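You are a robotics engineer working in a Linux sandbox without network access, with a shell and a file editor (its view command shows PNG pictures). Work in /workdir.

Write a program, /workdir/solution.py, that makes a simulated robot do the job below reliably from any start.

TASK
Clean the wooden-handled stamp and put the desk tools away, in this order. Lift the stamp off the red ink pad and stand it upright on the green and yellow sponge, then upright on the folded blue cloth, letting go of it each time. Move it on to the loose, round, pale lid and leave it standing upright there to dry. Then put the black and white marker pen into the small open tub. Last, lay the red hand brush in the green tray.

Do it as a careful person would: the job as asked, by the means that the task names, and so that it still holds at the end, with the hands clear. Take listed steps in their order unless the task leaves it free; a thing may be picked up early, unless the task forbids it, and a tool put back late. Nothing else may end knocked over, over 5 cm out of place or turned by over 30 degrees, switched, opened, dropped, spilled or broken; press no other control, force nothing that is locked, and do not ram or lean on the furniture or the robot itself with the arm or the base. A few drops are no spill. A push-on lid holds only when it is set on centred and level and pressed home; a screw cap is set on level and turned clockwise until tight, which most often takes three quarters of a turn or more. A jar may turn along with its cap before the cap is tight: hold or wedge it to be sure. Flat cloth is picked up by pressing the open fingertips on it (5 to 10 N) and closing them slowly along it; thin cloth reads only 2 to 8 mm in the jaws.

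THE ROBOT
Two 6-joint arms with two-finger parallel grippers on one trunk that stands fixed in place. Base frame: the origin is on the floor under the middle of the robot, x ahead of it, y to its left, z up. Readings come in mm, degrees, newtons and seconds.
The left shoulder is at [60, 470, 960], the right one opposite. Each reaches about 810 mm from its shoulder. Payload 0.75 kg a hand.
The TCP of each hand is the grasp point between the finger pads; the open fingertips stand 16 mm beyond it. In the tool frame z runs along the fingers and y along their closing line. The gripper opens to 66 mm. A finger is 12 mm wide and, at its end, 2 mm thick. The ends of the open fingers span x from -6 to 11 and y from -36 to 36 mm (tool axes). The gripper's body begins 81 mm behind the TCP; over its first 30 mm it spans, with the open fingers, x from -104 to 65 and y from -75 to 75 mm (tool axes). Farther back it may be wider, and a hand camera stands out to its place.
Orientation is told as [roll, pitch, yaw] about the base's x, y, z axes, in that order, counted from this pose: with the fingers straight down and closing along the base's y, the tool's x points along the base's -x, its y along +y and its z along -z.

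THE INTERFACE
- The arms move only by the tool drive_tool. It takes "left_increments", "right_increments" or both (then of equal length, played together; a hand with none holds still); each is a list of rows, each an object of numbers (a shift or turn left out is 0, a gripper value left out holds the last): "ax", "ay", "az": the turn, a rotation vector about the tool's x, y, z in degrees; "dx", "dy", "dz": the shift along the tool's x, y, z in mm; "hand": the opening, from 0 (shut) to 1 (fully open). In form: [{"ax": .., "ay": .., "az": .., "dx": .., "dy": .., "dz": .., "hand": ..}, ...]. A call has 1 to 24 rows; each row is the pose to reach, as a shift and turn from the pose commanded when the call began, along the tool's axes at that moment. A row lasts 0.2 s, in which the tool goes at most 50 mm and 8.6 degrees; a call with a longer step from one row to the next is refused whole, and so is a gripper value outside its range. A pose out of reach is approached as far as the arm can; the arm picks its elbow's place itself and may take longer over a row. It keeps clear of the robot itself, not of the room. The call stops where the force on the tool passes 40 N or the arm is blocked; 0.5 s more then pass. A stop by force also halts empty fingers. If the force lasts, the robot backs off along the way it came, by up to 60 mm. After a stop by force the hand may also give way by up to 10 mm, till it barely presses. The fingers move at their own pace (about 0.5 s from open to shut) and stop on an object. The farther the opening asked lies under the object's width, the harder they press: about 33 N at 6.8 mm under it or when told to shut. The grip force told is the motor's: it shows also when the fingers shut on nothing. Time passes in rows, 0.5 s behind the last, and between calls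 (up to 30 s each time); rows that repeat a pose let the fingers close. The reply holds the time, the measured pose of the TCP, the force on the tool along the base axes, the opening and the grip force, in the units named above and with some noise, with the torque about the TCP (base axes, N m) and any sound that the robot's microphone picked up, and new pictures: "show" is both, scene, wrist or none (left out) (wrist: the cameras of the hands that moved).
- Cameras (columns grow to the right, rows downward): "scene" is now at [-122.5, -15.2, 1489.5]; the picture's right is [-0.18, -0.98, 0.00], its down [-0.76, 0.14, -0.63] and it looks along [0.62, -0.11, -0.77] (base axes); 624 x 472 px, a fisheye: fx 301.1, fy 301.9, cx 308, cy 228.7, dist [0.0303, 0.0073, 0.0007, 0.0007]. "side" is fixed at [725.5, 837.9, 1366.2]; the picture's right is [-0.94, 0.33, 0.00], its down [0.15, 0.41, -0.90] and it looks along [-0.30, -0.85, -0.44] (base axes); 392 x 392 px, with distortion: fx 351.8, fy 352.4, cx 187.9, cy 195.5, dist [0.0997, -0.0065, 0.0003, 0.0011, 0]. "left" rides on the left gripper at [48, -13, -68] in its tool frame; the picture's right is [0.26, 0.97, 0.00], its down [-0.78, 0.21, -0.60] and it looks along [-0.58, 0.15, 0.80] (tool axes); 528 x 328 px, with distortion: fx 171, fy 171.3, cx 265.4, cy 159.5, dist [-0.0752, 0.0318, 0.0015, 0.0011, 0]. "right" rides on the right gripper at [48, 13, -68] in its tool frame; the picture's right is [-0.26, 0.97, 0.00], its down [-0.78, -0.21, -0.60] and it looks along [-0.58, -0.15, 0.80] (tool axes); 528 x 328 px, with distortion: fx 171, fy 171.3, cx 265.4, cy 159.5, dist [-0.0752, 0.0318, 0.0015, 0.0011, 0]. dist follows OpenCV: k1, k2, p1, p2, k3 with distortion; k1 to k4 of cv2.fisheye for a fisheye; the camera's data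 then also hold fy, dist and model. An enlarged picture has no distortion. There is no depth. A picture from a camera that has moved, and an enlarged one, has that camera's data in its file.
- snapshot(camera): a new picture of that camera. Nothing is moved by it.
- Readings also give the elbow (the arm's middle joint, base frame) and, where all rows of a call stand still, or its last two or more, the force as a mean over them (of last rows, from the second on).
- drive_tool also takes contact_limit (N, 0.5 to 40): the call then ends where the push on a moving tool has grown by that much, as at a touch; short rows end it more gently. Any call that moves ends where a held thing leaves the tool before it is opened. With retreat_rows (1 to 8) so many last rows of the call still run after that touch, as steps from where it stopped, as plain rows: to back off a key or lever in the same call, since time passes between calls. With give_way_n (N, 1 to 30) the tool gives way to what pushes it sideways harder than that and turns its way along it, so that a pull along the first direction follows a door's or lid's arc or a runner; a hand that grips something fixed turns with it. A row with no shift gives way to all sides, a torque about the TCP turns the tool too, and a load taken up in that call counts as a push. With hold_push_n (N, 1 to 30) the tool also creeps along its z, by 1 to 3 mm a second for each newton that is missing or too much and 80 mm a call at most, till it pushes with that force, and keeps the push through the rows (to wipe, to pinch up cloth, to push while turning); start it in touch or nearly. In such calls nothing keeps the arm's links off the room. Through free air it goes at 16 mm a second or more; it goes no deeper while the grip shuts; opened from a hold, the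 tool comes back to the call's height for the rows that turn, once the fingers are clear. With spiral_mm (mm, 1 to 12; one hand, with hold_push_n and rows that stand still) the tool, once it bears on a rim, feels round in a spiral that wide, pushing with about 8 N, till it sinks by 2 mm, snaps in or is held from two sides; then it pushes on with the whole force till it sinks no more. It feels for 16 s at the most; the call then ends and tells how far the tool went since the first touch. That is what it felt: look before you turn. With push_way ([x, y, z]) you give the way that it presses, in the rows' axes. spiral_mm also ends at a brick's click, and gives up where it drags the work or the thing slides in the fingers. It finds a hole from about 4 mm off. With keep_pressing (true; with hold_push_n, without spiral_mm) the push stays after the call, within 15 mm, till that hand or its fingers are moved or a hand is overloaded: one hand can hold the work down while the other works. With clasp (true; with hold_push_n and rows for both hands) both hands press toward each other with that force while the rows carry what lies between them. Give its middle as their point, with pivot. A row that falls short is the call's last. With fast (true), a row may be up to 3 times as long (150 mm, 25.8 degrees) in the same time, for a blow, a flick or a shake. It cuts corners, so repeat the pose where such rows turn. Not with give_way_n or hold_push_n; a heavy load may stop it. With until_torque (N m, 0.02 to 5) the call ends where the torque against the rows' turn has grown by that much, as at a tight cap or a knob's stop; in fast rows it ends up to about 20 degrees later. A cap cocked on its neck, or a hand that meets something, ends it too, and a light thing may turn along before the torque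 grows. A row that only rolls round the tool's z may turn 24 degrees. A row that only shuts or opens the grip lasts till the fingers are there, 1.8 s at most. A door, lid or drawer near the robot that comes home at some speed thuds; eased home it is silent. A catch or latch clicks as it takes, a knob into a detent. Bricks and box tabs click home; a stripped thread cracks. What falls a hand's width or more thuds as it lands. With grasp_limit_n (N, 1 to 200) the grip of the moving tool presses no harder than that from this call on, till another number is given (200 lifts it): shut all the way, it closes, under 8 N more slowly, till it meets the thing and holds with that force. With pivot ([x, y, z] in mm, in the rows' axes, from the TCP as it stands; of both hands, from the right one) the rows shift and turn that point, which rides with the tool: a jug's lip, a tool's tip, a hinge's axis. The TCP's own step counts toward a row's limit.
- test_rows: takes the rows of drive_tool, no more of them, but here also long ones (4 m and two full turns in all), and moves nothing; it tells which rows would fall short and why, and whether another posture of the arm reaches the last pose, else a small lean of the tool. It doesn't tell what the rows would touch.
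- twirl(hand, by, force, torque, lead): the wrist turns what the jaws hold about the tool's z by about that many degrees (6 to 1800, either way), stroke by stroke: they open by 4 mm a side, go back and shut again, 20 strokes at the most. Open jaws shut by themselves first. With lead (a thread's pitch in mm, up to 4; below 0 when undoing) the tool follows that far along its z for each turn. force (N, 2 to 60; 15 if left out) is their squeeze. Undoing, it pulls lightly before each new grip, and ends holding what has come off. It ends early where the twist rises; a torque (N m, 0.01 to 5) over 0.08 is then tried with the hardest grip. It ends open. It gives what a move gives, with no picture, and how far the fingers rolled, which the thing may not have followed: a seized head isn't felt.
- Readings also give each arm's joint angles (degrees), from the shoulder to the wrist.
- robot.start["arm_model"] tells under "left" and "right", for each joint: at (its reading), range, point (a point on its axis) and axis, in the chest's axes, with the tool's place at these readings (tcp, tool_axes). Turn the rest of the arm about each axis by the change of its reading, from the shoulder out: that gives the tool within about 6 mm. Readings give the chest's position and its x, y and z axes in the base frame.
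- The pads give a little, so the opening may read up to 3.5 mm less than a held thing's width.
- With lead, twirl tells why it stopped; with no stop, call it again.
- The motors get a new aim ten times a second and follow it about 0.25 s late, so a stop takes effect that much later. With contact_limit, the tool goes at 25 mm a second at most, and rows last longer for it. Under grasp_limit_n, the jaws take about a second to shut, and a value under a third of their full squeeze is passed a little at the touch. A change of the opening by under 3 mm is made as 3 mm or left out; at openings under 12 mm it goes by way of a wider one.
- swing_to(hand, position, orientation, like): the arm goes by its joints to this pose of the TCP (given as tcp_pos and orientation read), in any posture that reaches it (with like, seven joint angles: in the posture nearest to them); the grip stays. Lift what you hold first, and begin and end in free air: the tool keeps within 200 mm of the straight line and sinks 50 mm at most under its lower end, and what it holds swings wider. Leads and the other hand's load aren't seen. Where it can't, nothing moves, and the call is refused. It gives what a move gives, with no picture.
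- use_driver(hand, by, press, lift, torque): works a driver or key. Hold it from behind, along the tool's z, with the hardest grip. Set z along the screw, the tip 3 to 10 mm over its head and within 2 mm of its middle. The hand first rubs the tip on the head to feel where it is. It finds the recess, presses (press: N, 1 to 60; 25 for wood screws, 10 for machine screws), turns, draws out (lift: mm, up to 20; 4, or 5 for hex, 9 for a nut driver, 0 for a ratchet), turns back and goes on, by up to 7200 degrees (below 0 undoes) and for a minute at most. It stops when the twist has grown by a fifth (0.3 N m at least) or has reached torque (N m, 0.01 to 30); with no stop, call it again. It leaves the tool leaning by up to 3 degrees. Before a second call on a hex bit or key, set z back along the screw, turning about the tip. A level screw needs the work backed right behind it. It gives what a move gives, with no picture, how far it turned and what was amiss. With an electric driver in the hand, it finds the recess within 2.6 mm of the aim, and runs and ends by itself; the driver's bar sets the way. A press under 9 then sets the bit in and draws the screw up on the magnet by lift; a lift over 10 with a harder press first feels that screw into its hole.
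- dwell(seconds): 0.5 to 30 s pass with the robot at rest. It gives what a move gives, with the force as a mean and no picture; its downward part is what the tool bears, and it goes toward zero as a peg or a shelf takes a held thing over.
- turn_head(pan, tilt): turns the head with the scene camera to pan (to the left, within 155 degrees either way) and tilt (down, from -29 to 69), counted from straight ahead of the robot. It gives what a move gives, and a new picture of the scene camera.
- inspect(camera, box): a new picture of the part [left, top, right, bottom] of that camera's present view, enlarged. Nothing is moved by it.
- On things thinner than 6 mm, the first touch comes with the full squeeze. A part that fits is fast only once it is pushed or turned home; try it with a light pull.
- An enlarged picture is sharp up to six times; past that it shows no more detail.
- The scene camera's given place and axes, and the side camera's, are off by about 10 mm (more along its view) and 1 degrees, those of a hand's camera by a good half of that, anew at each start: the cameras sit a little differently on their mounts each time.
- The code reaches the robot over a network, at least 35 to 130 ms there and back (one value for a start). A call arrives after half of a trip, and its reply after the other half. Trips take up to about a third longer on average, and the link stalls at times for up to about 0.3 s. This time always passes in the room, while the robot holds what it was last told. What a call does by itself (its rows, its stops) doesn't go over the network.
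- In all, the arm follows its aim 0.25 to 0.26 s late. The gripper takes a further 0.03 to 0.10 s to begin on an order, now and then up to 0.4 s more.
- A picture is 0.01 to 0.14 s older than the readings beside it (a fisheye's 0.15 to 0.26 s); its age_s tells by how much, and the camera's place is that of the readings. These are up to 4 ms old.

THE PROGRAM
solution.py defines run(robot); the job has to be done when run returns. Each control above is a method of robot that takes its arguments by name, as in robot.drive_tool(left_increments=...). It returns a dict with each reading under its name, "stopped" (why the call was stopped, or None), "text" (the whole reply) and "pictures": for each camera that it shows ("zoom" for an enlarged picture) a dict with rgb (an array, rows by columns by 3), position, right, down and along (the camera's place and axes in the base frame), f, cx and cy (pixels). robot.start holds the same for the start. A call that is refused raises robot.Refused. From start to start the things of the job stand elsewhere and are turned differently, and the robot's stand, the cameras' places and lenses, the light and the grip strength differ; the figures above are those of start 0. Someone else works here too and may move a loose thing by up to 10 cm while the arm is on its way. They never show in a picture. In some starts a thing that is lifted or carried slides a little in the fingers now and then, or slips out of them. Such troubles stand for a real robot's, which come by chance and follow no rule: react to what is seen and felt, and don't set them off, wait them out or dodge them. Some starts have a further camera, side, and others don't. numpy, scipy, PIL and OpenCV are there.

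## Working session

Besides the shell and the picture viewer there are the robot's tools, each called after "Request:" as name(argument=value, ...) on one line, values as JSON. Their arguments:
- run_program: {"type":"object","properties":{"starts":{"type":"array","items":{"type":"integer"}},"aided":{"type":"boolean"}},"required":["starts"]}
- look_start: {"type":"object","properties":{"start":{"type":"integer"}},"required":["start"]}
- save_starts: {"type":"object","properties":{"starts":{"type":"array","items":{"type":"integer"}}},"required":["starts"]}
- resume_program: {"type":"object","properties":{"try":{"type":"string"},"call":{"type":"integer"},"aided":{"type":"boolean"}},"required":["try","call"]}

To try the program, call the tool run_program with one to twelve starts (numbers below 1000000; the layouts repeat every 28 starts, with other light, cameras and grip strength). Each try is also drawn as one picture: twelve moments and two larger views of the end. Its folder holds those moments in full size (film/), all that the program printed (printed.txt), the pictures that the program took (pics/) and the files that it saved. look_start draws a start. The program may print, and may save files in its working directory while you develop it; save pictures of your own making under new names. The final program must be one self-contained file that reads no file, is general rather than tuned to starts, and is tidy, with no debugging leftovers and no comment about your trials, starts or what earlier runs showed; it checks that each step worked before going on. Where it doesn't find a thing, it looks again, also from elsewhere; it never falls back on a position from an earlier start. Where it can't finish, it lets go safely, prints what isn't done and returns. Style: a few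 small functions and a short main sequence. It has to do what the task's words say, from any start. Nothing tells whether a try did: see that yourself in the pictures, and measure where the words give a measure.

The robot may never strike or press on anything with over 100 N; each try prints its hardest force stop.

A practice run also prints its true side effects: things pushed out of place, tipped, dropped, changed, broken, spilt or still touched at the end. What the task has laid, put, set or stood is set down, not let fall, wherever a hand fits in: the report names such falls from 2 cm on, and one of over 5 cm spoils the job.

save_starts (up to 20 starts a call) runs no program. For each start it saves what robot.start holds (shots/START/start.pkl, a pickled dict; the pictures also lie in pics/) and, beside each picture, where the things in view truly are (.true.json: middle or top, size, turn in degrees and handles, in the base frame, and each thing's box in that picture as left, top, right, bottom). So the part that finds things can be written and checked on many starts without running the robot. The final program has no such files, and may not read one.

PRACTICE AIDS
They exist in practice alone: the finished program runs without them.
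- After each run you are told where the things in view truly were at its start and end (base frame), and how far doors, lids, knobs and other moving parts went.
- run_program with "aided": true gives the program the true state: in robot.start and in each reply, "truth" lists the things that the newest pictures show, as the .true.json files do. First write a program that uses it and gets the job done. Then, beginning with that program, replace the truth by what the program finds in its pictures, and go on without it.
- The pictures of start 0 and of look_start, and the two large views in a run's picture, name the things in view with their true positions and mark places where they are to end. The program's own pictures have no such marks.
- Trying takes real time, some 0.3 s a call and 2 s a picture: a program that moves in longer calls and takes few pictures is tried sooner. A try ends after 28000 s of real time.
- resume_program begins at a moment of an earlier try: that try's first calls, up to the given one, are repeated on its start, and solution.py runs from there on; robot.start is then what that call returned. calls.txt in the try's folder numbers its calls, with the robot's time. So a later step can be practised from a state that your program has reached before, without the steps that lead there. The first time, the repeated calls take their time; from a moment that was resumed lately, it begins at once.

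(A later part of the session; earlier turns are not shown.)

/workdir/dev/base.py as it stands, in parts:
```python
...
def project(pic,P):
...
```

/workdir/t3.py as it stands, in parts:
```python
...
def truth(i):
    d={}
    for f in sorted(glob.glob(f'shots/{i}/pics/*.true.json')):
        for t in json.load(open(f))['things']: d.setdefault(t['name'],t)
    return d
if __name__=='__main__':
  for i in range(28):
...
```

```bash
cd /workdir; cat > mont.py <<'E'
import sys, cv2, numpy as np, os
def mont(files,out,cols,w=None,labels=None):
    ims=[cv2.imread(f) if isinstance(f,str) else f for f in files]
    w=w or ims[0].shape[1]
    ims=[cv2.resize(m,(w,int(m.shape[0]*w/m.shape[1])),interpolation=cv2.INTER_AREA if m.shape[1]>w else cv2.INTER_CUBIC) for m in ims]
    for i,(m,f) in enumerate(zip(ims,files)):
        l=labels[i] if labels else (os.path.basename(f)[:-4] if isinstance(f,str) else '')
        cv2.putText(m,str(l),(4,14),0,0.5,(0,255,255),1)
    rows=[]
    for r in range(0,len(ims),cols):
        g=ims[r:r+cols]; h=max(m.shape[0] for m in g)
        g=[np.pad(m,((0,h-m.shape[0]),(0,0),(0,0))) for m in g]+[np.zeros((h,w,3),np.uint8)]*(cols-len(g))
        rows.append(np.hstack(g))
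    cv2.imwrite(out,np.vstack(rows))
if __name__=='__main__': mont(sys.argv[4:],sys.argv[1],int(sys.argv[2]),int(sys.argv[3]))
E
ls runs/004_start1/pics/*.png | xargs -n1 basename | tr '\n' ' '; head -c 3500 runs/004_start1/printed.txt | cut -c1-330
python3 mont.py m.png 3 560 runs/004_start1/pics/*zoom.png; python3 mont.py m2.png 3 528 $(ls runs/004_start1/pics/*left.png | tail -9)
```

```text
000_left.png 000_right.png 000_scene.png 000_side.png 004_scene.png 005_zoom.png 006_zoom.png 007_zoom.png 008_zoom.png 009_zoom.png 010_zoom.png 014_left.png 014_scene.png 016_left.png 016_scene.png 018_left.png 018_scene.png 021_left.png 021_scene.png 023_left.png 023_scene.png 025_left.png 025_scene.png 028_left.png 028_scene.png 030_left.png 030_scene.png 032_left.png 032_scene.png park right t=3.0 at [ 149.8 -717.5 1145. ] err [-0.2  2.5 -5. ] [ 1.2 -0.3 -0. ] F [-3.2, 10.1, -8.9] gap 66.0 J [-70.5, -15.3, 0.0, 90.0, 0.7, 106.5, -10.4] None
park left t=5.5 at [ 149.9  719.5 1147.6] err [-0.1 -0.5 -2.4] [-0.7 -0.4 -0.3] F [-2.0, -8.9, -8.5] gap 66.0 J [-70.6, -15.2, 0.0, 89.3, 0.6, 106.5, -10.8] None
{'position': array([-121.6,  -15.2, 1490.6]), 'right': array([-0.1754, -0.9845,  0.    ]), 'down': array([-0.7538,  0.1343, -0.6432]), 'along': array([ 0.6332, -0.1129, -0.7657]), 'f': 520.2, 'cx': 307.1, 'cy': 288.8, 'age_s': 0.22, 'rgb': (624, 624, 3)}
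{'position': array([-121.6,  -15.2, 1490.6]), 'right': array([-0.1754, -0.9845,  0.    ]), 'down': array([-0.7538,  0.1343, -0.6432]), 'along': array([ 0.6332, -0.1128, -0.7657]), 'f': 2106.6, 'cx': 955.1, 'cy': 19.1, 'age_s': 0.223, 'rgb': (624, 624, 3)}
{'position': array([-121.6,  -15.2, 1490.6]), 'right': array([-0.1754, -0.9845,  0.    ]), 'down': array([-0.7538,  0.1343, -0.6432]), 'along': array([ 0.6332, -0.1128, -0.7657]), 'f': 2293.4, 'cx': 460.9, 'cy': 37.2, 'age_s': 0.217, 'rgb': (624, 624, 3)}
{'position': array([-121.6,  -15.2, 1490.6]), 'right': array([-0.1754, -0.9845,  0.    ]), 'down': array([-0.7538,  0.1343, -0.6432]), 'along': array([ 0.6332, -0.1128, -0.7657]), 'f': 2263.7, 'cx': 30.2, 'cy': -23.4, 'age_s': 0.23, 'rgb': (624, 624, 3)}
{'position': array([-121.6,  -15.2, 1490.6]), 'right': array([-0.1754, -0.9845,  0.    ]), 'down': array([-0.7538,  0.1343, -0.6432]), 'along': array([ 0.6332, -0.1128, -0.7657]), 'f': 2297.2, 'cx': 46.0, 'cy': 371.9, 'age_s': 0.223, 'rgb': (624, 624, 3)}
{'position': array([-121.6,  -15.2, 1490.6]), 'right': array([-0.1754, -0.9845,  0.    ]), 'down': array([-0.7538,  0.1343, -0.6432]), 'along': array([ 0.6332, -0.1128, -0.7657]), 'f': 1266.3, 'cx': -321.5, 'cy': 276.2, 'age_s': 0.237, 'rgb': (624, 624, 3)}
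via left t=10.2 at [ 298.6  401.7 1117.1] err [-1.4  1.7 -2.9] [0.7 0.5 0.5] F [-7.7, 3.4, -8.9] gap 66.0 J [15.2, -32.6, 0.0, 110.9, 1.0, 82.5, -4.5] None
t20 b120 left t=12.3 at [ 253.5  159.  1045.3] err [ 0.8  5.9 -2.5] [ 1.  -0.1  0.3] F [-5.2, 10.7, -5.4] gap 66.0 J [58.4, -10.8, 0.0, 106.9, -0.6, 64.8, 0.0] None
t20 b120 left t=13.3 at [ 252.7  152.9 1047.8] err [ 0.  -0.2  0. ] [ 0.1 -0.4 -0.2] F [-4.8, 9.8, -4.2] gap 66.0 J [58.9, -10.4, 0.0, 106.3, -0.4, 64.1, 0.0] None
t20 b60 left t=14.5 at [264.6 131.1 997. ] err [ 1.3 -4.4  5.6] [-0.9 -0.2 -0.2] F [0.1, -1.6, 6.0] gap 66.0 J [58.7, -4.5, 0.0, 110.0, 0.3, 53.7, -0.3] None
t20 b60 left t=15.4 at [263.8 134.1 990.4] err [ 0.5 -1.4 -1. ] [ 0.  -0.  -0.2] F [1.0, 0.0, 6.1] gap 66.0 J [58.7, -4.3, 0.0, 110.8, 0.0, 53.5, -0.2] None
t20 b30 left t=16.4 at [268.5 126.4 963.4] err [-0.2 -0.4  0.2] [ 0.1  0.1 -0.2] F [0.4, -1.2, 6.0] gap 66.0 J [58.8, -0.9, 0.0, 112.4, 0.0, 48.7, -0.2] None
t20 b30 left t=17.4 at [268.5 127.2 961. ] err [-0.2  0.4 -2.2] [0.1 0.1 0.3] F [3.0, -3.7, 6.4] gap 66.0 J [58.8, -0.9, 0.0, 112.8, -0.2, 48.2, 0.4] None
back left t=18.8 at [ 252.9  154.3 1034.9] err [  0.2   1.2 -12.9] [ 1.9  0.9 -0. ] F [-1.0, -1.9, -7.5] gap 66.0 J [58.7, -9.1, 0.0, 106.9, -0.1, 64.3, -0.1] None
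t45 b120 left t=20.4 at [ 231.1  188.4 1027.1] err [ 1.2 -2.1  7.2] [-0.9 -0.5  0.2] F [7.0, -8.1, 4.3] gap 66.0 J [58.9, -30.8, 0.0, 136.7, -0.5, 28.1, 0.7] None
t45 b120 left t=21.3 at [ 229.2  190.2 1021.1] err [-0.7 -0.3  1.2] [-0.5 -0.3 -0.3] F [2.2, -9.8, 4.8] gap 66.0 J [58.7, -30.8, 0.0, 137.8, 0.6, 27.5, -0.9] None
t45 b60 left t=22.5 at [250.7 158.1 
```

View /workdir/m.png

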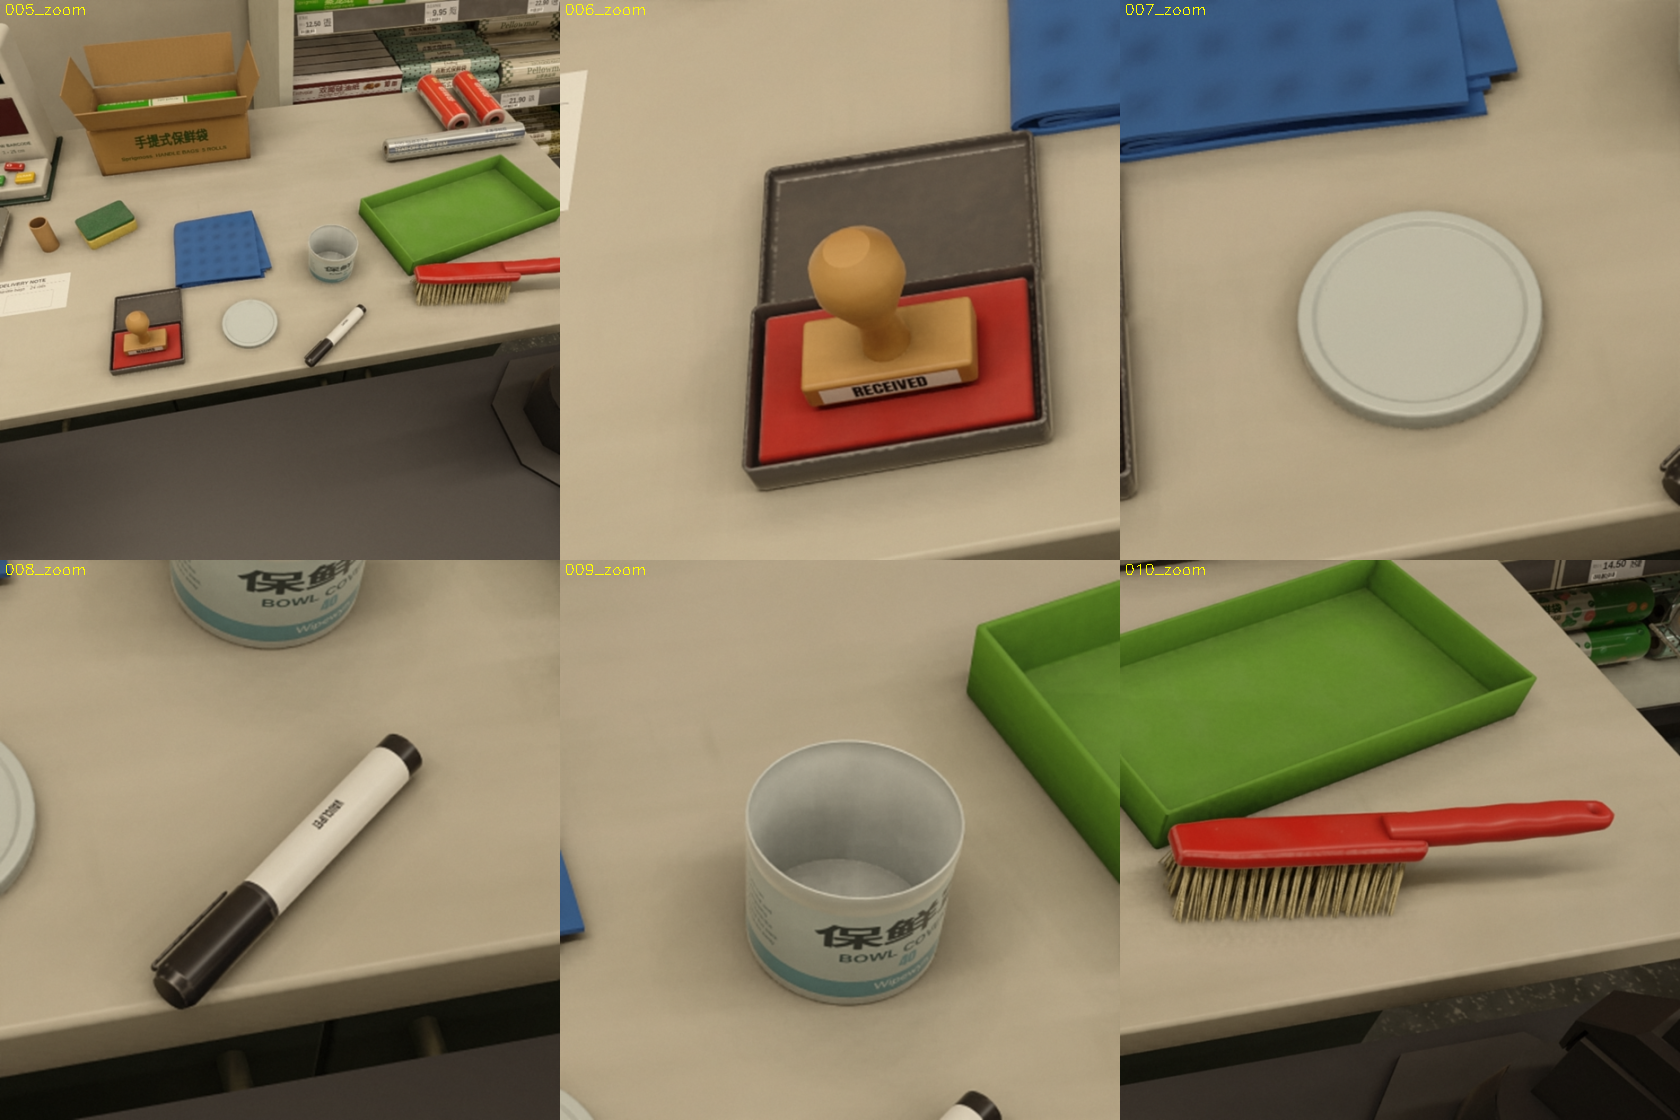

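View /workdir/m2.png

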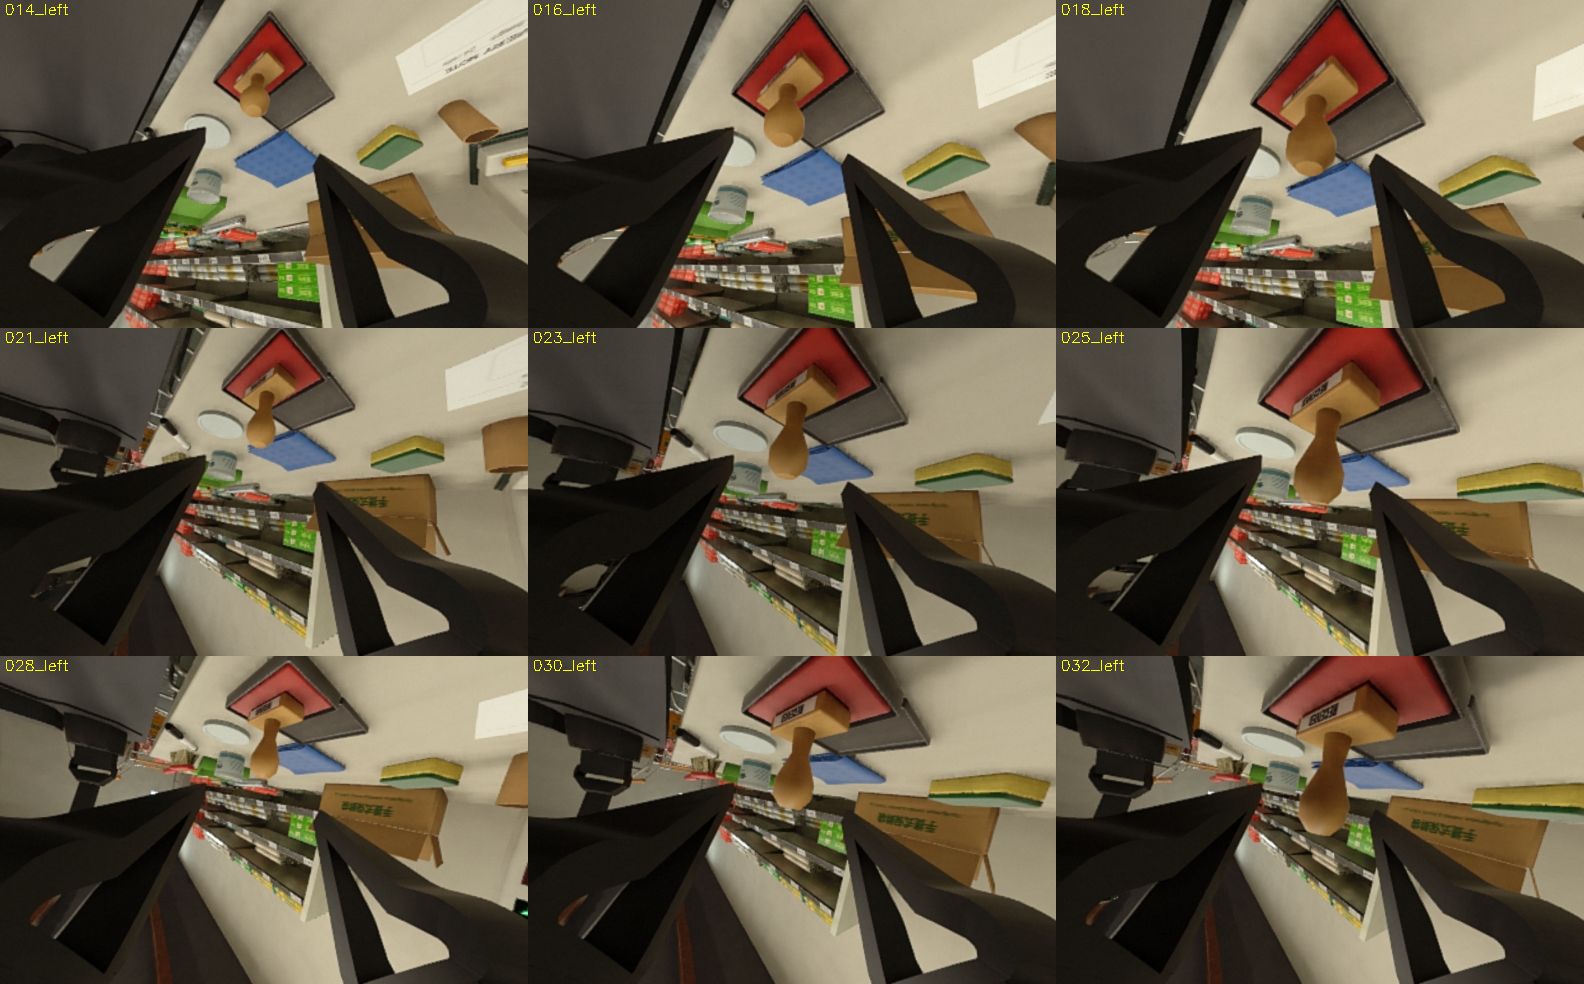

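```bash
cd /workdir; cat > dev/motion.py <<'E'
import numpy as np, cv2, pickle
from scipy.spatial.transform import Rotation as Rot
TABLE=860.
DOWN=np.diag([-1.,1,-1])
UP=np.array([0,0,1.])
SHOULDER={'left':np.array([60,470,960.]),'right':np.array([60,-470,960.])}
def turn(v): return Rot.from_rotvec(v,degrees=True).as_matrix()
def bearing(v): return np.degrees(np.arctan2(v[1],v[0]))
def wrap(a): return (a+180)%360-180
def facing(heading,tilt=0): return turn([0,0,heading])@turn([0,-tilt,0])@DOWN
def outward(hand,p,tilt=0): return facing(bearing(p-SHOULDER[hand]),tilt)
def to_polar(hand,p,R):
    d=p-SHOULDER[hand]; az=bearing(d); M=turn([0,0,-az])@R@DOWN
    swing=Rot.align_vectors([M[:,2]],[UP])[0]
    return np.r_[az,np.hypot(*d[:2]),d[2],swing.as_rotvec(degrees=True)[:2],bearing(swing.inv().apply(M[:,0]))]
def from_polar(hand,q):
    Z=turn([0,0,q[0]])
    return SHOULDER[hand]+Z@[q[1],0,q[2]], Z@turn([q[3],q[4],0])@turn([0,0,q[5]])@DOWN
def stretch(hand,p,R): return np.linalg.norm(p-200*R[:,2]-SHOULDER[hand])
LOG=[]
class Bot:
    def __init__(s,robot): s.r=robot; s.s=robot.start; s.truth={}; s.note(robot.start,'start')
    def note(s,rep,tag):
        if 'left_tcp_pos' in rep: s.s=rep
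        for t in rep.get('truth',[]) or []: s.truth[t['name']]=t
        LOG.append((tag,rep,s.s)); return rep
    def pose(s,h): return np.array(s.s[h+'_tcp_pos']), Rot.from_euler('xyz',s.s[h+'_orientation'],degrees=True).as_matrix()@DOWN
    def drive(s,h,rows,tag='',**kw):
        rep=s.note(s.r.drive_tool(**{h+'_increments':rows},**kw),tag)
        if rep['stopped']: print('   STOP',rep['stopped'])
        return rep
    def move(s,h,p,R=None,step=30,tag='',hand=None,**kw):
        p0,R0=s.pose(h); R=R0 if R is None else R; p=np.array(p,float)
        a,b=to_polar(h,p0,R0),to_polar(h,p,R)
        way=[from_polar(h,a+(b-a)*k) for k in np.linspace(0,1,11)]
        n=int(np.ceil(max(1,sum(np.linalg.norm(u[0]-v[0]) for u,v in zip(way,way[1:]))/step,sum(np.degrees(Rot.from_matrix(u[1].T@v[1]).magnitude()) for u,v in zip(way,way[1:]))/6)))
        way=[from_polar(h,a+(b-a)*min(1,k/n)) for k in range(1,n+2)]
        for i in range(0,len(way),24):
            rows=[dict(zip(('dx','dy','dz','ax','ay','az'),map(float,np.r_[R0.T@(u-p0),Rot.from_matrix(R0.T@V).as_rotvec(degrees=True)]))) for u,V in way[i:i+24]]
            if hand is not None:
                for r in rows: r['hand']=hand/66
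            rep=s.drive(h,rows,tag,**kw)
            if rep['stopped']: break
            p0,R0=way[i:i+24][-1]
        p1,R1=s.pose(h)
        print(f"{tag:10s}",h[0],'t=%.1f'%rep['time'],p1,'e',np.round(p1-p,1),np.round(Rot.from_matrix(R1@R.T).as_rotvec(degrees=True),1),'F',rep[h+'_ft_force'],'gap',rep[h+'_finger_gap'],'J',np.round(rep[h+'_joint angles']).astype(int)[[0,1,3,4,5,6]])
        return rep
    def settle(s,h,p,R=None,tol=1.5,tag='',**kw):
        for k in range(4):
            s.move(h,p,R,tag=tag,**kw)
            if np.linalg.norm(s.pose(h)[0]-p)<tol: break
    def grip(s,h,mm,**kw):
        rep=s.drive(h,[{'hand':mm/66}]*2,'grip',**kw); print('grip',mm,'gap',rep[h+'_finger_gap'],'force',rep[h+'_gripper_force'],s.pose(h)[0]); return rep
    def snap(s,cam,tag): return s.note(s.r.snapshot(camera=cam),tag)['pictures'][cam]
    def zoom(s,cam,box,tag): return s.note(s.r.inspect(camera=cam,box=[int(v) for v in box]),tag)['pictures']['zoom']
    def show(s,*names):
        for n in names: t=s.truth[n]; print('   truth',n,t.get('centre'),t.get('yaw'),t.get('tilt'),t.get('handles'))
    def save(s): pickle.dump(LOG,open('log.pkl','wb'))
E
sed -n '/^def project/,$p' dev/base.py >> dev/motion.py
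cat > dev/e2.py <<'E'
PARK={'left':[15,250,200,0,0,0],'right':[-100,260,200,0,0,0]}
def cen(b,n): t=b.truth[n]; return np.array(t.get('centre',t.get('top')))
def park(b,h): b.move(h,*from_polar(h,np.array(PARK[h],float)),step=45,tag='park')
def scene(b,tag,names):
    pic=b.snap('scene',tag)
    for n in names:
        u,v=project(pic,cen(b,n))[0]; w=70 if n in('hand brush','display tray') else 40
        b.zoom('scene',[max(0,u-w),max(0,v-w),min(624,u+w),min(472,v+w)],tag+':'+n)
def touch(b,h,depth,limit=5):
    p,R=b.pose(h); return b.move(h,p-depth*UP,R,step=3,contact_limit=limit,tag='touch')
def stamp_to(b,name,top):
    h='left'; k=np.array(b.truth['rubber stamp']['handles'][0]); g=cen(b,name); g[2]=top+61
    for t in (30,40,50,60,99):
        if max(stretch(h,q+z*UP,outward(h,q,t)) for q in(k,g) for z in(0,70))<590: break
    if t==99:
        t=60
        while stretch(h,g+50*UP,outward(h,g,t))>590: g[:2]-=5*(g-SHOULDER[h])[:2]/np.linalg.norm((g-SHOULDER[h])[:2])
    print('== stamp to',name,'tilt',t,g)
    R=outward(h,k,t); z=R[:,2]
    b.move(h,k-70*z+60*UP,R,tag='over',hand=66)
    b.settle(h,k-70*z,R,tol=3,tag='look'); b.snap(h,'stamp70')
    b.settle(h,k-30*z,R,tol=3,tag='look'); b.snap(h,'stamp30')
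    b.move(h,k-10*z,R,tag='in'); b.move(h,k,R,tag='in'); b.snap(h,'stamp0'); b.show('rubber stamp')
    b.grip(h,0); b.snap(h,'stampheld'); b.show('rubber stamp')
    p=b.pose(h)[0]; b.move(h,[p[0],p[1],1015],R,tag='lift'); b.snap(h,'lifted'); b.show('rubber stamp')
    R=outward(h,g,t); z=R[:,2]
    b.move(h,[g[0],g[1],1015],R,tag='carry'); b.snap(h,'carried:'+name); b.show('rubber stamp')
    b.settle(h,g+35*UP,R,tol=3,tag='hover'); b.snap(h,'hover:'+name); b.snap('scene','hover'); b.show('rubber stamp')
    b.move(h,g+15*UP,R,tag='low')
    touch(b,h,35); b.snap(h,'down'); b.show('rubber stamp')
    b.grip(h,66); p=b.pose(h)[0]
    b.move(h,p-50*z+20*UP,R,tag='off'); b.snap(h,'left'); b.show('rubber stamp',name)
def pen(b):
    c=cen(b,'marker pen'); tub=cen(b,'small bowl cover tub'); yaw=b.truth['marker pen']['yaw']
    h=min(SHOULDER,key=lambda h:max(np.linalg.norm(q-SHOULDER[h]) for q in(c,tub)))
    if h=='right': park(b,'left')
    az=bearing(c-SHOULDER[h]); hd=min((yaw,yaw+180),key=lambda a:abs(wrap(a-az)))
    u=turn([0,0,hd])[:,0]; g=c+43*u; g[2]=TABLE+18; R=facing(hd)
    print('== pen',h,hd,az)
    b.move(h,c-40*u+150*UP,R,tag='over',hand=66); b.snap(h,'pen150')
    b.settle(h,c-30*u+90*UP,R,tol=3,tag='look'); b.snap(h,'pen90')
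    b.settle(h,g+35*UP,R,tol=3,tag='look',hand=40); b.snap(h,'pen35')
    b.move(h,g+15*UP,R,tag='low'); touch(b,h,35); b.snap(h,'pen0')
    b.move(h,b.pose(h)[0]+8*UP,R,tag='ease')
    b.grip(h,0); b.snap(h,'penheld'); b.show('marker pen')
    p=b.pose(h)[0]; b.move(h,[p[0],p[1],1000],R,tag='lift'); b.snap(h,'lifted'); b.show('marker pen')
    u=turn([0,0,bearing(tub-SHOULDER[h])])[:,0]
    b.move(h,np.r_[(tub-70*u)[:2],1010],outward(h,tub,15),tag='looktub'); b.snap(h,'tub'); b.show('marker pen')
    t=62; R=outward(h,tub,t); tip=np.r_[(tub-14*u)[:2],TABLE+8]; g=tip-110*R[:,0]
    b.move(h,g+95*UP,R,tag='overtub'); b.settle(h,g+80*UP,R,tol=3,tag='overtub'); b.snap(h,'overtub'); scene(b,'overtub',['small bowl cover tub']); b.show('marker pen')
    b.move(h,g+40*UP,R,tag='in'); b.move(h,g+15*UP,R,tag='in'); touch(b,h,30,4); b.snap(h,'pen in'); b.show('marker pen','small bowl cover tub')
    b.grip(h,45); p=b.pose(h)[0]; b.move(h,p-40*R[:,2]+40*UP,R,tag='off'); b.snap(h,'pen left');  b.show('marker pen','small bowl cover tub')
    b.move(h,b.pose(h)[0]+80*UP,R,tag='off')
    if h=='left': park(b,h)
def brush(b):
    h='right'; c=cen(b,'hand brush'); yaw=b.truth['hand brush']['yaw']; ax=-turn([0,0,yaw])[:,0]
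    g=c-20*ax; g[2]=922; tray=cen(b,'display tray'); ty=b.truth['display tray']['yaw']
    dy=wrap(2*(ty-yaw))/2
    az=bearing(c-SHOULDER[h]); az2=bearing(tray-SHOULDER[h]); hd=min((yaw,yaw+180),key=lambda a:max(abs(wrap(a-az)),abs(wrap(a+dy-az2))))
    R=facing(hd); u=turn([0,0,hd])[:,0]; print('== brush',hd,az,dy)
    b.move(h,g-20*u+150*UP,R,tag='over',hand=66); b.snap(h,'brush150')
    b.settle(h,g+60*UP,R,tol=3,tag='look'); b.snap(h,'brush60')
    b.move(h,g+15*UP,R,tag='in'); b.move(h,g,R,tag='in'); b.snap(h,'brush0')
    b.grip(h,0); b.snap(h,'brushheld'); b.show('hand brush')
    b.move(h,g+80*UP,R,tag='lift'); b.snap(h,'lifted'); b.show('hand brush')
    Z=turn([0,0,dy]); R=Z@R; q=np.r_[(tray-20*Z@ax)[:2],926]
    def lean(p):
        for l in range(0,30):
            V=turn(l*np.cross(turn([0,0,az2])[:,0],UP))@R
            if stretch(h,p,V)<592: break
        return p,V
    b.move(h,*lean(q+75*UP),tag='carry'); b.settle(h,*lean(q+65*UP),tol=3,tag='hover'); b.snap(h,'tray'); scene(b,'overtray',['display tray']); b.show('hand brush')
    b.move(h,*lean(q+15*UP),tag='low'); touch(b,h,35); b.snap(h,'down'); b.show('hand brush')
    b.grip(h,66); b.move(h,*lean(q+90*UP),tag='off'); b.snap(h,'brush left'); b.show('hand brush','display tray')
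def run(robot):
    b=Bot(robot)
    try:
        park(b,'right'); park(b,'left'); b.note(robot.turn_head(pan=-15,tilt=50),'head')
        scene(b,'survey',['rubber stamp','sponge','lid','marker pen','small bowl cover tub','hand brush'])
        for n,top in(('sponge',892),('folded cleaning cloth',880),('lid',869)): stamp_to(b,n,top)
        b.move('left',b.pose('left')[0]+80*UP,tag='up')
        pen(b); brush(b); park(b,'right'); scene(b,'end',['lid','small bowl cover tub','display tray'])
    finally: b.save()
E
cat dev/motion.py dev/e2.py > solution.py
```

```text
(no output)
```

Request:
run_program(starts=[1], aided=true)

```text
start 1: the program crashed; ended at 77 s after 92 calls; force stops 0; side effects: none; picture: runs/005_start1/film.png
truly, at the start (base frame, mm): rubber stamp middle [274.0, 118.0, 913.0], turned -90.0 degrees; sponge middle [552.0, 193.0, 876.0]; folded cleaning cloth middle [460.0, -12.0, 870.0], turned 0.0 degrees; lid middle [290.0, -42.0, 865.0], turned -90.0 degrees; marker pen middle [242.0, -170.0, 869.0], turned 127.0 degrees; tub top [381.0, -198.0, 864.0], turned -67.0 degrees; hand brush middle [279.0, -454.0, 899.0], turned 82.0 degrees; display tray top [458.0, -469.0, 864.0], turned 103.0 degrees; small bowl cover tub middle [381.0, -198.0, 894.0], turned -67.0 degrees; delivery note middle [420.0, 318.0, 860.0], turned -90.0 degrees; display tray middle [458.0, -469.0, 880.0], turned 103.0 degrees; kitchen scale middle [555.0, 493.0, 869.0], turned 0.0 degrees; empty label core middle [530.0, 298.0, 891.0], turned -90.0 degrees; kitchen scale tare button middle [610.0, 407.0, 879.0], slid to -0.0 (shut 0.0, open 2.0)
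truly, at the end (base frame, mm): rubber stamp middle [291.0, -42.0, 908.0], turned -96.0 degrees; sponge middle [552.0, 192.0, 876.0]; folded cleaning cloth middle [460.0, -12.0, 870.0], turned 0.0 degrees; lid middle [289.0, -40.0, 865.0], turned -90.0 degrees; marker pen middle [242.0, -170.0, 869.0], turned 127.0 degrees; tub top [381.0, -198.0, 864.0], turned -67.0 degrees; hand brush middle [279.0, -454.0, 899.0], turned 82.0 degrees; display tray top [458.0, -469.0, 864.0], turned 103.0 degrees; ink pad middle [311.0, 119.0, 868.0], turned -90.0 degrees; small bowl cover tub middle [381.0, -198.0, 894.0], turned -67.0 degrees; delivery note middle [420.0, 318.0, 860.0], turned -90.0 degrees; front carton flap middle [694.0, 55.0, 1007.0], turned to 128.0 degrees (shut 0.0, open 150.0); empty label core middle [530.0, 298.0, 891.0], turned -90.0 degrees
truly, parts that move: kitchen scale tare button slides from 0 (shut) to 2 (open) mm: -0 at the start, -0 to -0 on the way, -0 at the end; top bench drawer slides from 0 (shut) to 400 (open) mm: 0 at the start, 0 to 0 on the way, 0 at the end; front carton flap turns from 0 (shut) to 150 (open) degrees: 128 at the start, 128 to 128 on the way, 128 at the end; clear key slides from 0 (shut) to 4 (open) mm: -0 at the start, -0 to -0 on the way, -0 at the end; left carton flap turns from 0 (shut) to 150 (open) degrees: 108 at the start, 108 to 108 on the way, 108 at the end; print key slides from 0 (shut) to 4 (open) mm: -0 at the start, -0 to -0 on the way, -0 at the end; station power switch turns from -12 (shut) to 12 (open) degrees: 12 at the start, 12 to 12 on the way, 12 at the end; right carton flap turns from 0 (shut) to 150 (open) degrees: 112 at the start, 112 to 112 on the way, 112 at the end
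] gap 27.7 J [66 22 82  0 45  0]
hover      l t=67.9 [288.2 -42.9 968.6] e [-1.8 -0.9  3.6] [-0.5 -0.2 -0.4] F [1.2, -5.1, 0.8] gap 27.7 J [66 22 82  0 45  0]
hover      l t=68.8 [289.6 -40.8 967.7] e [-0.4  1.2  2.7] [-0.2 -0.  -0.1] F [-2.7, 2.5, -0.1] gap 27.5 J [66 22 82  0 46  0]
   truth rubber stamp [291.0, -40.0, 946.0] -96.0 1 [[290.0, -39.0, 968.0]]
low        l t=69.9 [290.6 -42.2 953.8] e [ 0.6 -0.2  8.8] [-0.9 -0.3 -0. ] F [0.7, -2.6, 5.8] gap 27.5 J [66 23 84  0 42  0]
   STOP stopped in row 10 (left hand): the force on the tool changed by as much as was asked; the commanded pose now lies on the row's line, as far along as the tool got
touch      l t=72.5 [290.9 -42.8 930.6] e [ 0.3 -0.6 11.8] [0.3 0.2 0. ] F [-3.4, 7.6, -2.9] gap 27.5 J [66 25 86  0 39  0]
   truth rubber stamp [291.0, -42.0, 908.0] -96.0 0 [[291.0, -42.0, 930.0]]
grip 66 gap 65.6 force 0.0 [290.1 -40.8 929.7]
off        l t=75.1 [280.7 -20.9 982.9] e [  0.8  -2.9 -10.1] [0.8 0.4 0.1] F [4.9, -11.3, -2.2] gap 65.6 J [66 18 85  0 48  0]
   truth rubber stamp [291.0, -42.0, 908.0] -96.0 0 [[291.0, -42.0, 930.0]]
   truth lid [289.0, -40.0, 865.0] -90.0 0 None
up         l t=76.5 [ 280.6  -20.1 1059.3] e [-0.1  0.8 -3.6] [ 0.4  0.2 -0.1] F [-0.8, 2.4, -9.0] gap 65.6 J [66 16 73  0 62  0]
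Traceback (most recent call last):
  File "solution.py", line 151, in run
    pen(b); brush(b); park(b,'right'); scene(b,'end',['lid','small bowl cover tub','display tray'])
    ~~~^^^
  File "solution.py", line 105, in pen
    if h=='right': park(b,'left')
                   ~~~~^^^^^^^^^^
  File "solution.py", line 72, in park
    def park(b,h): b.move(h,*from_polar(h,np.array(PARK[h],float)),step=45,tag='park')
                   ~~~~~~^^^^^^^^^^^^^^^^^^^^^^^^^^^^^^^^^^^^^^^^^^^^^^^^^^^^^^^^^^^^^
  File "solution.py", line 42, in move
    rep=s.drive(h,rows,tag,**kw)
  File "solution.py", line 29, in drive
    rep=s.note(s.r.drive_tool(**{h+'_increments':rows},**kw),tag)
               ~~~~~~~~~~~~~~^^^^^^^^^^^^^^^^^^^^^^^^^^^^^^^
Refused: row 1 steps farther than a row can; nothing moved
```

```bash
cd /workdir; cut -c1-170 runs/005_start1/printed.txt | grep -v '^ *File\|^    ' | sed -n '3,75p'
cat > lg.py <<'E'
import pickle, sys, numpy as np
from mont import mont
def load(run): return pickle.load(open(f'{run}/log.pkl','rb'))
def pics(run,cams=None,tags=None):
    out=[]
    for i,(tag,rep,st) in enumerate(load(run)):
        for c,p in (rep.get('pictures') or {}).items():
            if (cams is None or c in cams) and (tags is None or any(tag.startswith(t) for t in tags)): out.append((i,tag,c,p,rep,st))
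    return out
if __name__=='__main__':
    run,cams,tags,cols,w=sys.argv[1:6]
    P=pics(run,None if cams=='-' else cams.split(','),None if tags=='-' else tags.split(','))
    mont([np.ascontiguousarray(p[3]['rgb'][...,::-1]) for p in P],'m.png',int(cols),int(w),[f'{p[0]} {p[1]}' for p in P])
E
python3 lg.py runs/005_start1 left stamp30,stampheld,carried,hover 3 480
```

```text
== stamp to sponge tilt 30 [552. 193. 953.]
over       l t=10.8 [ 259.5  149.  1058.9] e [3.7 1.1 3.3] [ 0.2 -0.5  0.5] F [0.8, -0.1, 6.8] gap 66.0 J [ 58 -15 111  -1  54   0]
look       l t=12.2 [257.1 147.3 995.8] e [ 1.3 -0.6  0.2] [ 0.2 -0.1  0. ] F [0.4, -0.5, 7.3] gap 66.0 J [ 59 -12 121   0  41   0]
look       l t=13.4 [265.6 131.5 960. ] e [-0.6  0.7 -1. ] [ 0.   0.1 -0.2] F [0.0, -1.9, 7.1] gap 66.0 J [ 59  -6 122   0  34  -1]
in         l t=14.4 [270.1 124.2 941.9] e [-1.3  1.9 -1.8] [ 0.3  0.3 -0.1] F [-1.2, 2.4, 2.8] gap 66.0 J [ 59  -3 122   0  31  -1]
in         l t=15.4 [273.6 120.5 931.2] e [-0.4  2.5 -3.8] [0.6 0.  0.4] F [-5.1, 11.3, 0.3] gap 66.0 J [ 59  -1 122  -1  29   1]
   truth rubber stamp [274.0, 118.0, 913.0] -90.0 0 [[274.0, 118.0, 935.0]]
grip 0 gap 27.1 force 32.7 [273.6 118.8 931.7]
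   truth rubber stamp [275.0, 118.0, 913.0] -91.0 1 [[275.0, 118.0, 935.0]]
lift       l t=18.5 [ 275.6  117.4 1003. ] e [  2.   -1.4 -12. ] [ 1.4  0.6 -0.1] F [-0.6, -1.8, -8.9] gap 27.1 J [ 58  -6 112   0  45   0]
   truth rubber stamp [278.0, 118.0, 985.0] -91.0 2 [[278.0, 117.0, 1007.0]]
carry      l t=21.3 [ 549.9  190.8 1022.6] e [-2.1 -2.2  7.6] [-1.6 -0.  -0.2] F [-16.1, 9.4, -6.4] gap 27.1 J [29 21 74  2 55 -1]
   truth rubber stamp [550.0, 189.0, 1004.0] -61.0 2 [[551.0, 189.0, 1026.0]]
hover      l t=22.5 [553.1 193.5 995. ] e [1.1 0.5 7. ] [-0.6 -0.5  0.1] F [2.0, -1.7, 6.1] gap 27.1 J [29 22 77  0 50  0]
hover      l t=23.5 [553.5 194.5 988.1] e [1.5 1.5 0.1] [0.2 0.  0.1] F [2.3, -1.5, 4.9] gap 27.1 J [29 23 78  0 50  0]
   truth rubber stamp [554.0, 193.0, 970.0] -61.0 1 [[554.0, 193.0, 992.0]]
low        l t=24.6 [552.2 193.4 968.7] e [0.2 0.4 0.7] [0.2 0.  0.1] F [3.2, -1.8, 5.4] gap 27.1 J [29 23 80  0 47  0]
   STOP stopped in row 10 (left hand): the force on the tool changed by as much as was asked; the commanded pose now lies on the row's line, as far along as the tool got
touch      l t=27.2 [551.7 192.6 948. ] e [-0.5 -0.8 14.3] [-0.1 -0.  -0. ] F [-2.2, 1.4, -1.4] gap 27.1 J [30 24 83  0 43  0]
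   truth rubber stamp [552.0, 190.0, 930.0] -61.0 1 [[552.0, 191.0, 952.0]]
grip 66 gap 66.0 force 0.1 [548.8 193.2 947.6]
off        l t=29.7 [ 531.5  204.2 1000.3] e [  4.5  -1.3 -10.6] [ 0.5  0.6 -0.1] F [14.3, -7.5, -1.7] gap 66.0 J [30 18 82  0 51  0]
   truth rubber stamp [553.0, 192.0, 931.0] -60.0 0 [[553.0, 192.0, 953.0]]
   truth sponge [552.0, 193.0, 876.0] None None None
== stamp to folded cleaning cloth tilt 30 [460. -12. 941.]
over       l t=31.1 [ 520.5  210.5 1070.7] e [-2.   1.3 -2.9] [0.5 0.5 0. ] F [0.1, -0.2, -8.2] gap 66.0 J [30 14 74  0 62  0]
look       l t=32.3 [ 524.2  207.5 1030.3] e [ 1.7 -1.7 16.7] [-0.7 -1.3  0. ] F [9.0, -5.3, 6.0] gap 66.0 J [30 14 83  0 52  0]
look       l t=33.2 [ 521.   209.1 1019.6] e [-1.5 -0.1  6. ] [-0.5 -0.6  0. ] F [2.9, -2.6, 6.6] gap 66.0 J [30 14 84  0 50  0]
look       l t=34.2 [ 522.1  208.9 1014.5] e [-0.4 -0.3  0.9] [-0.3 -0.4  0.1] F [-4.6, 1.0, 1.2] gap 66.0 J [29 15 85  0 50  0]
look       l t=35.4 [536.4 201.  973.1] e [-3.5  1.6 -5.9] [0.5 1.  0.1] F [-14.9, 8.5, -1.6] gap 66.0 J [29 20 84  0 47  0]
look       l t=36.4 [540.  199.6 977.7] e [ 0.1  0.2 -1.3] [ 0.1  0.  -0. ] F [-12.8, 7.3, -3.5] gap 66.0 J [29 20 83  0 47  0]
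in         l t=37.4 [549.1 194.4 963.2] e [ 0.5 -0.1  1.5] [ 0.1 -0.  -0. ] F [-14.5, 8.6, -2.0] gap 66.0 J [29 23 82  0 45  0]
in         l t=38.3 [553.3 192.1 953.6] e [0.3 0.1 0.6] [ 0.1 -0.  -0. ] F [-14.6, 8.6, -1.5] gap 66.0 J [29 24 82  0 44  0]
   truth rubber stamp [553.0, 192.0, 931.0] -60.0 0 [[553.0, 192.0, 953.0]]
grip 0 gap 28.2 force 32.8 [554.2 191.  954.4]
   truth rubber stamp [554.0, 191.0, 932.0] -60.0 1 [[553.0, 190.0, 954.0]]
lift       l t=41.2 [554.8 191.8 990.9] e [  0.6   0.8 -24.1] [1.1 1.8 0.1] F [0.0, 0.6, -8.5] gap 28.2 J [29 24 74  0 54  0]
   truth rubber stamp [554.0, 192.0, 968.0] -60.0 2 [[554.0, 191.0, 990.0]]
carry      l t=43.6 [ 457.5   -8.9 1035.9] e [-2.5  3.1 20.9] [-0.5 -1.9 -0.2] F [-15.9, 20.9, -9.1] gap 28.6 J [51 35 49 -1 65  0]
   truth rubber stamp [458.0, -8.0, 1010.0] -80.0 3 [[457.0, -7.0, 1032.0]]
hover      l t=45.0 [460.4 -15.3 982.2] e [ 0.4 -3.3  6.2] [-0.5 -0.6 -0.2] F [-3.7, 2.6, 2.5] gap 28.6 J [50 37 55  0 57  0]
hover      l t=45.9 [460.8 -13.1 977.3] e [ 0.8 -1.1  1.3] [-0.1 -0.1  0.1] F [2.3, -3.1, 5.1] gap 28.6 J [50 37 56  0 57  0]
   truth rubber stamp [460.0, -12.0, 951.0] -80.0 2 [[460.0, -12.0, 973.0]]
low        l t=47.0 [459.6 -11.4 955.8] e [-0.4  0.6 -0.2] [0.1 0.2 0.2] F [1.1, -2.7, 4.5] gap 28.6 J [50 37 60  0 54  0]
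   STOP stopped in row 6 (left hand): the force on the tool changed by as much as was asked; the commanded pose now lies on the row's line, as far along as the tool got
touch      l t=48.8 [458.8 -10.2 947.5] e [-0.8  1.2 26.7] [ 0.5  0.4 -0.1] F [-13.4, 16.1, -4.2] gap 28.6 J [50 38 60  0 53  0]
   truth rubber stamp [458.0, -9.0, 922.0] -80.0 2 [[458.0, -9.0, 944.0]]
grip 66 gap 65.8 force 0.1 [458.9 -10.6 948.7]
off        l t=51.3 [446.9   6.1 996.3] e [  4.   -2.5 -15.7] [1.1 0.7 0. ] F [16.6, -18.9, 1.7] gap 65.8 J [50 32 61  0 59  0]
   truth rubber stamp [457.0, -9.0, 919.0] -80.0 0 [[457.0, -9.0, 941.0]]
   truth folded cleaning cloth [460.0, -12.0, 870.0] 0.0 0 None
== stamp to lid tilt 30 [290. -42. 930.]
over       l t=52.7 [ 432.4   19.6 1057.1] e [-2.3  1.7 -4.5] [ 0.5  0.5 -0. ] F [2.2, -2.7, -7.5] gap 65.8 J [50 27 57  0 67  0]
look       l t=53.9 [ 433.6   16.6 1009.8] e [-1.1 -1.3  8.2] [-0.5 -0.4  0. ] F [12.6, -15.6, 3.3] gap 65.8 J [51 26 68  0 55  0]
look       l t=54.9 [ 433.4   17.1 1006.9] e [-1.3 -0.8  5.3] [-0.5 -0.4  0. ] F [5.2, -8.3, 0.5] gap 65.8 J [51 26 68  0 55  0]
look       l t=55.8 [ 435.    20.1 1003.9] e [0.3 2.2 2.3] [-0.3 -0.1  0. ] F [-5.4, 4.0, -3.2] gap 65.8 J [50 26 69  0 55  0]
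look       l t=56.8 [ 435.5   19.9 1006. ] e [0.8 2.  4.4] [-0.1 -0.5 -0. ] F [-11.3, 14.2, -6.4] gap 65.8 J [50 26 68  0 55  0]
look       l t=58.0 [446.9   3.  968.8] e [-0.5  0.5  1.8] [0.  0.3 0. ] F [-12.3, 16.7, -3.1] gap 65.8 J [50 32 66  0 52  0]
in         l t=59.0 [454.1  -5.8 948.7] e [ 0.3 -0.6 -1. ] [ 0.2 -0.2 -0.2] F [-12.8, 17.5, -2.5] gap 65.8 J [50 35 64  0 51  0]
in         l t=59.9 [456.5  -9.7 941.2] e [-0.5 -0.7  0.2] [ 0.2 -0.1 -0.2] F [-13.2, 17.3, -1.8] gap 65.8 J [50 37 63  0 50  0]
   truth rubber stamp [457.0, -9.0, 919.0] -80.0 0 [[457.0, -9.0, 941.0]]
grip 0 gap 27.7 force 32.8 [457.6 -11.4 942. ]
   truth rubber stamp [457.0, -11.0, 920.0] -80.0 1 [[457.0, -11.0, 942.0]]
lift       l t=62.8 [ 457.    -9.8 1005.2] e [-0.6  1.6 -9.8] [ 0.6  1.  -0. ] F [-11.4, 12.1, -8.0] gap 27.7 J [50 37 51  0 64  0]
   truth rubber stamp [457.0, -9.0, 983.0] -80.0 1 [[457.0, -9.0, 1005.0]]
carry      l t=64.8 [ 294.9  -44.4 1005.5] e [ 4.9 -2.4 -9.5] [ 0.7 -0.4  0.1] F [7.0, -11.7, -2.2] gap 27.7 J [66 22 74 -1 54  0]
   truth rubber stamp [296.0, -43.0, 983.0] -96.0 1 [[296.0, -43.0, 1005.0]]
hover      l t=66.0 [289.2 -41.1 968.7] e [-0.8  0.9  3.7] [ 0.1 -0.2  0.1] F [8.4, -16.3, 1.9] gap 27.7 J [66 22 82  0 46  0]
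hover      l t=67.0 [289.4 -41.8 968.4] e [-0.6  0.2  3.4] [-0.3 -0.3  0.1] F [7.1, -11.9, 2.1] gap 27.7 J [66 22 82  0 45  0]
hover      l t=67.9 [288.2 -42.9 968.6] e [-1.8 -0.9  3.6] [-0.5 -0.2 -0.4] F [1.2, -5.1, 0.8] gap 27.7 J [66 22 82  0 45  0]
hover      l t=68.8 [289.6 -40.8 967.7] e [-0.4  1.2  2.7] [-0.2 -0.  -0.1] F [-2.7, 2.5, -0.1] gap 27.5 J [66 22 82  0 46  0]
   truth rubber stamp [291.0, -40.0, 946.0] -96.0 1 [[290.0, -39.0, 968.0]]
low        l t=69.9 [290.6 -42.2 953.8] e [ 0.6 -0.2  8.8] [-0.9 -0.3 -0. ] F [0.7, -2.6, 5.8] gap 27.5 J [66 23 84  0 42  0]
```

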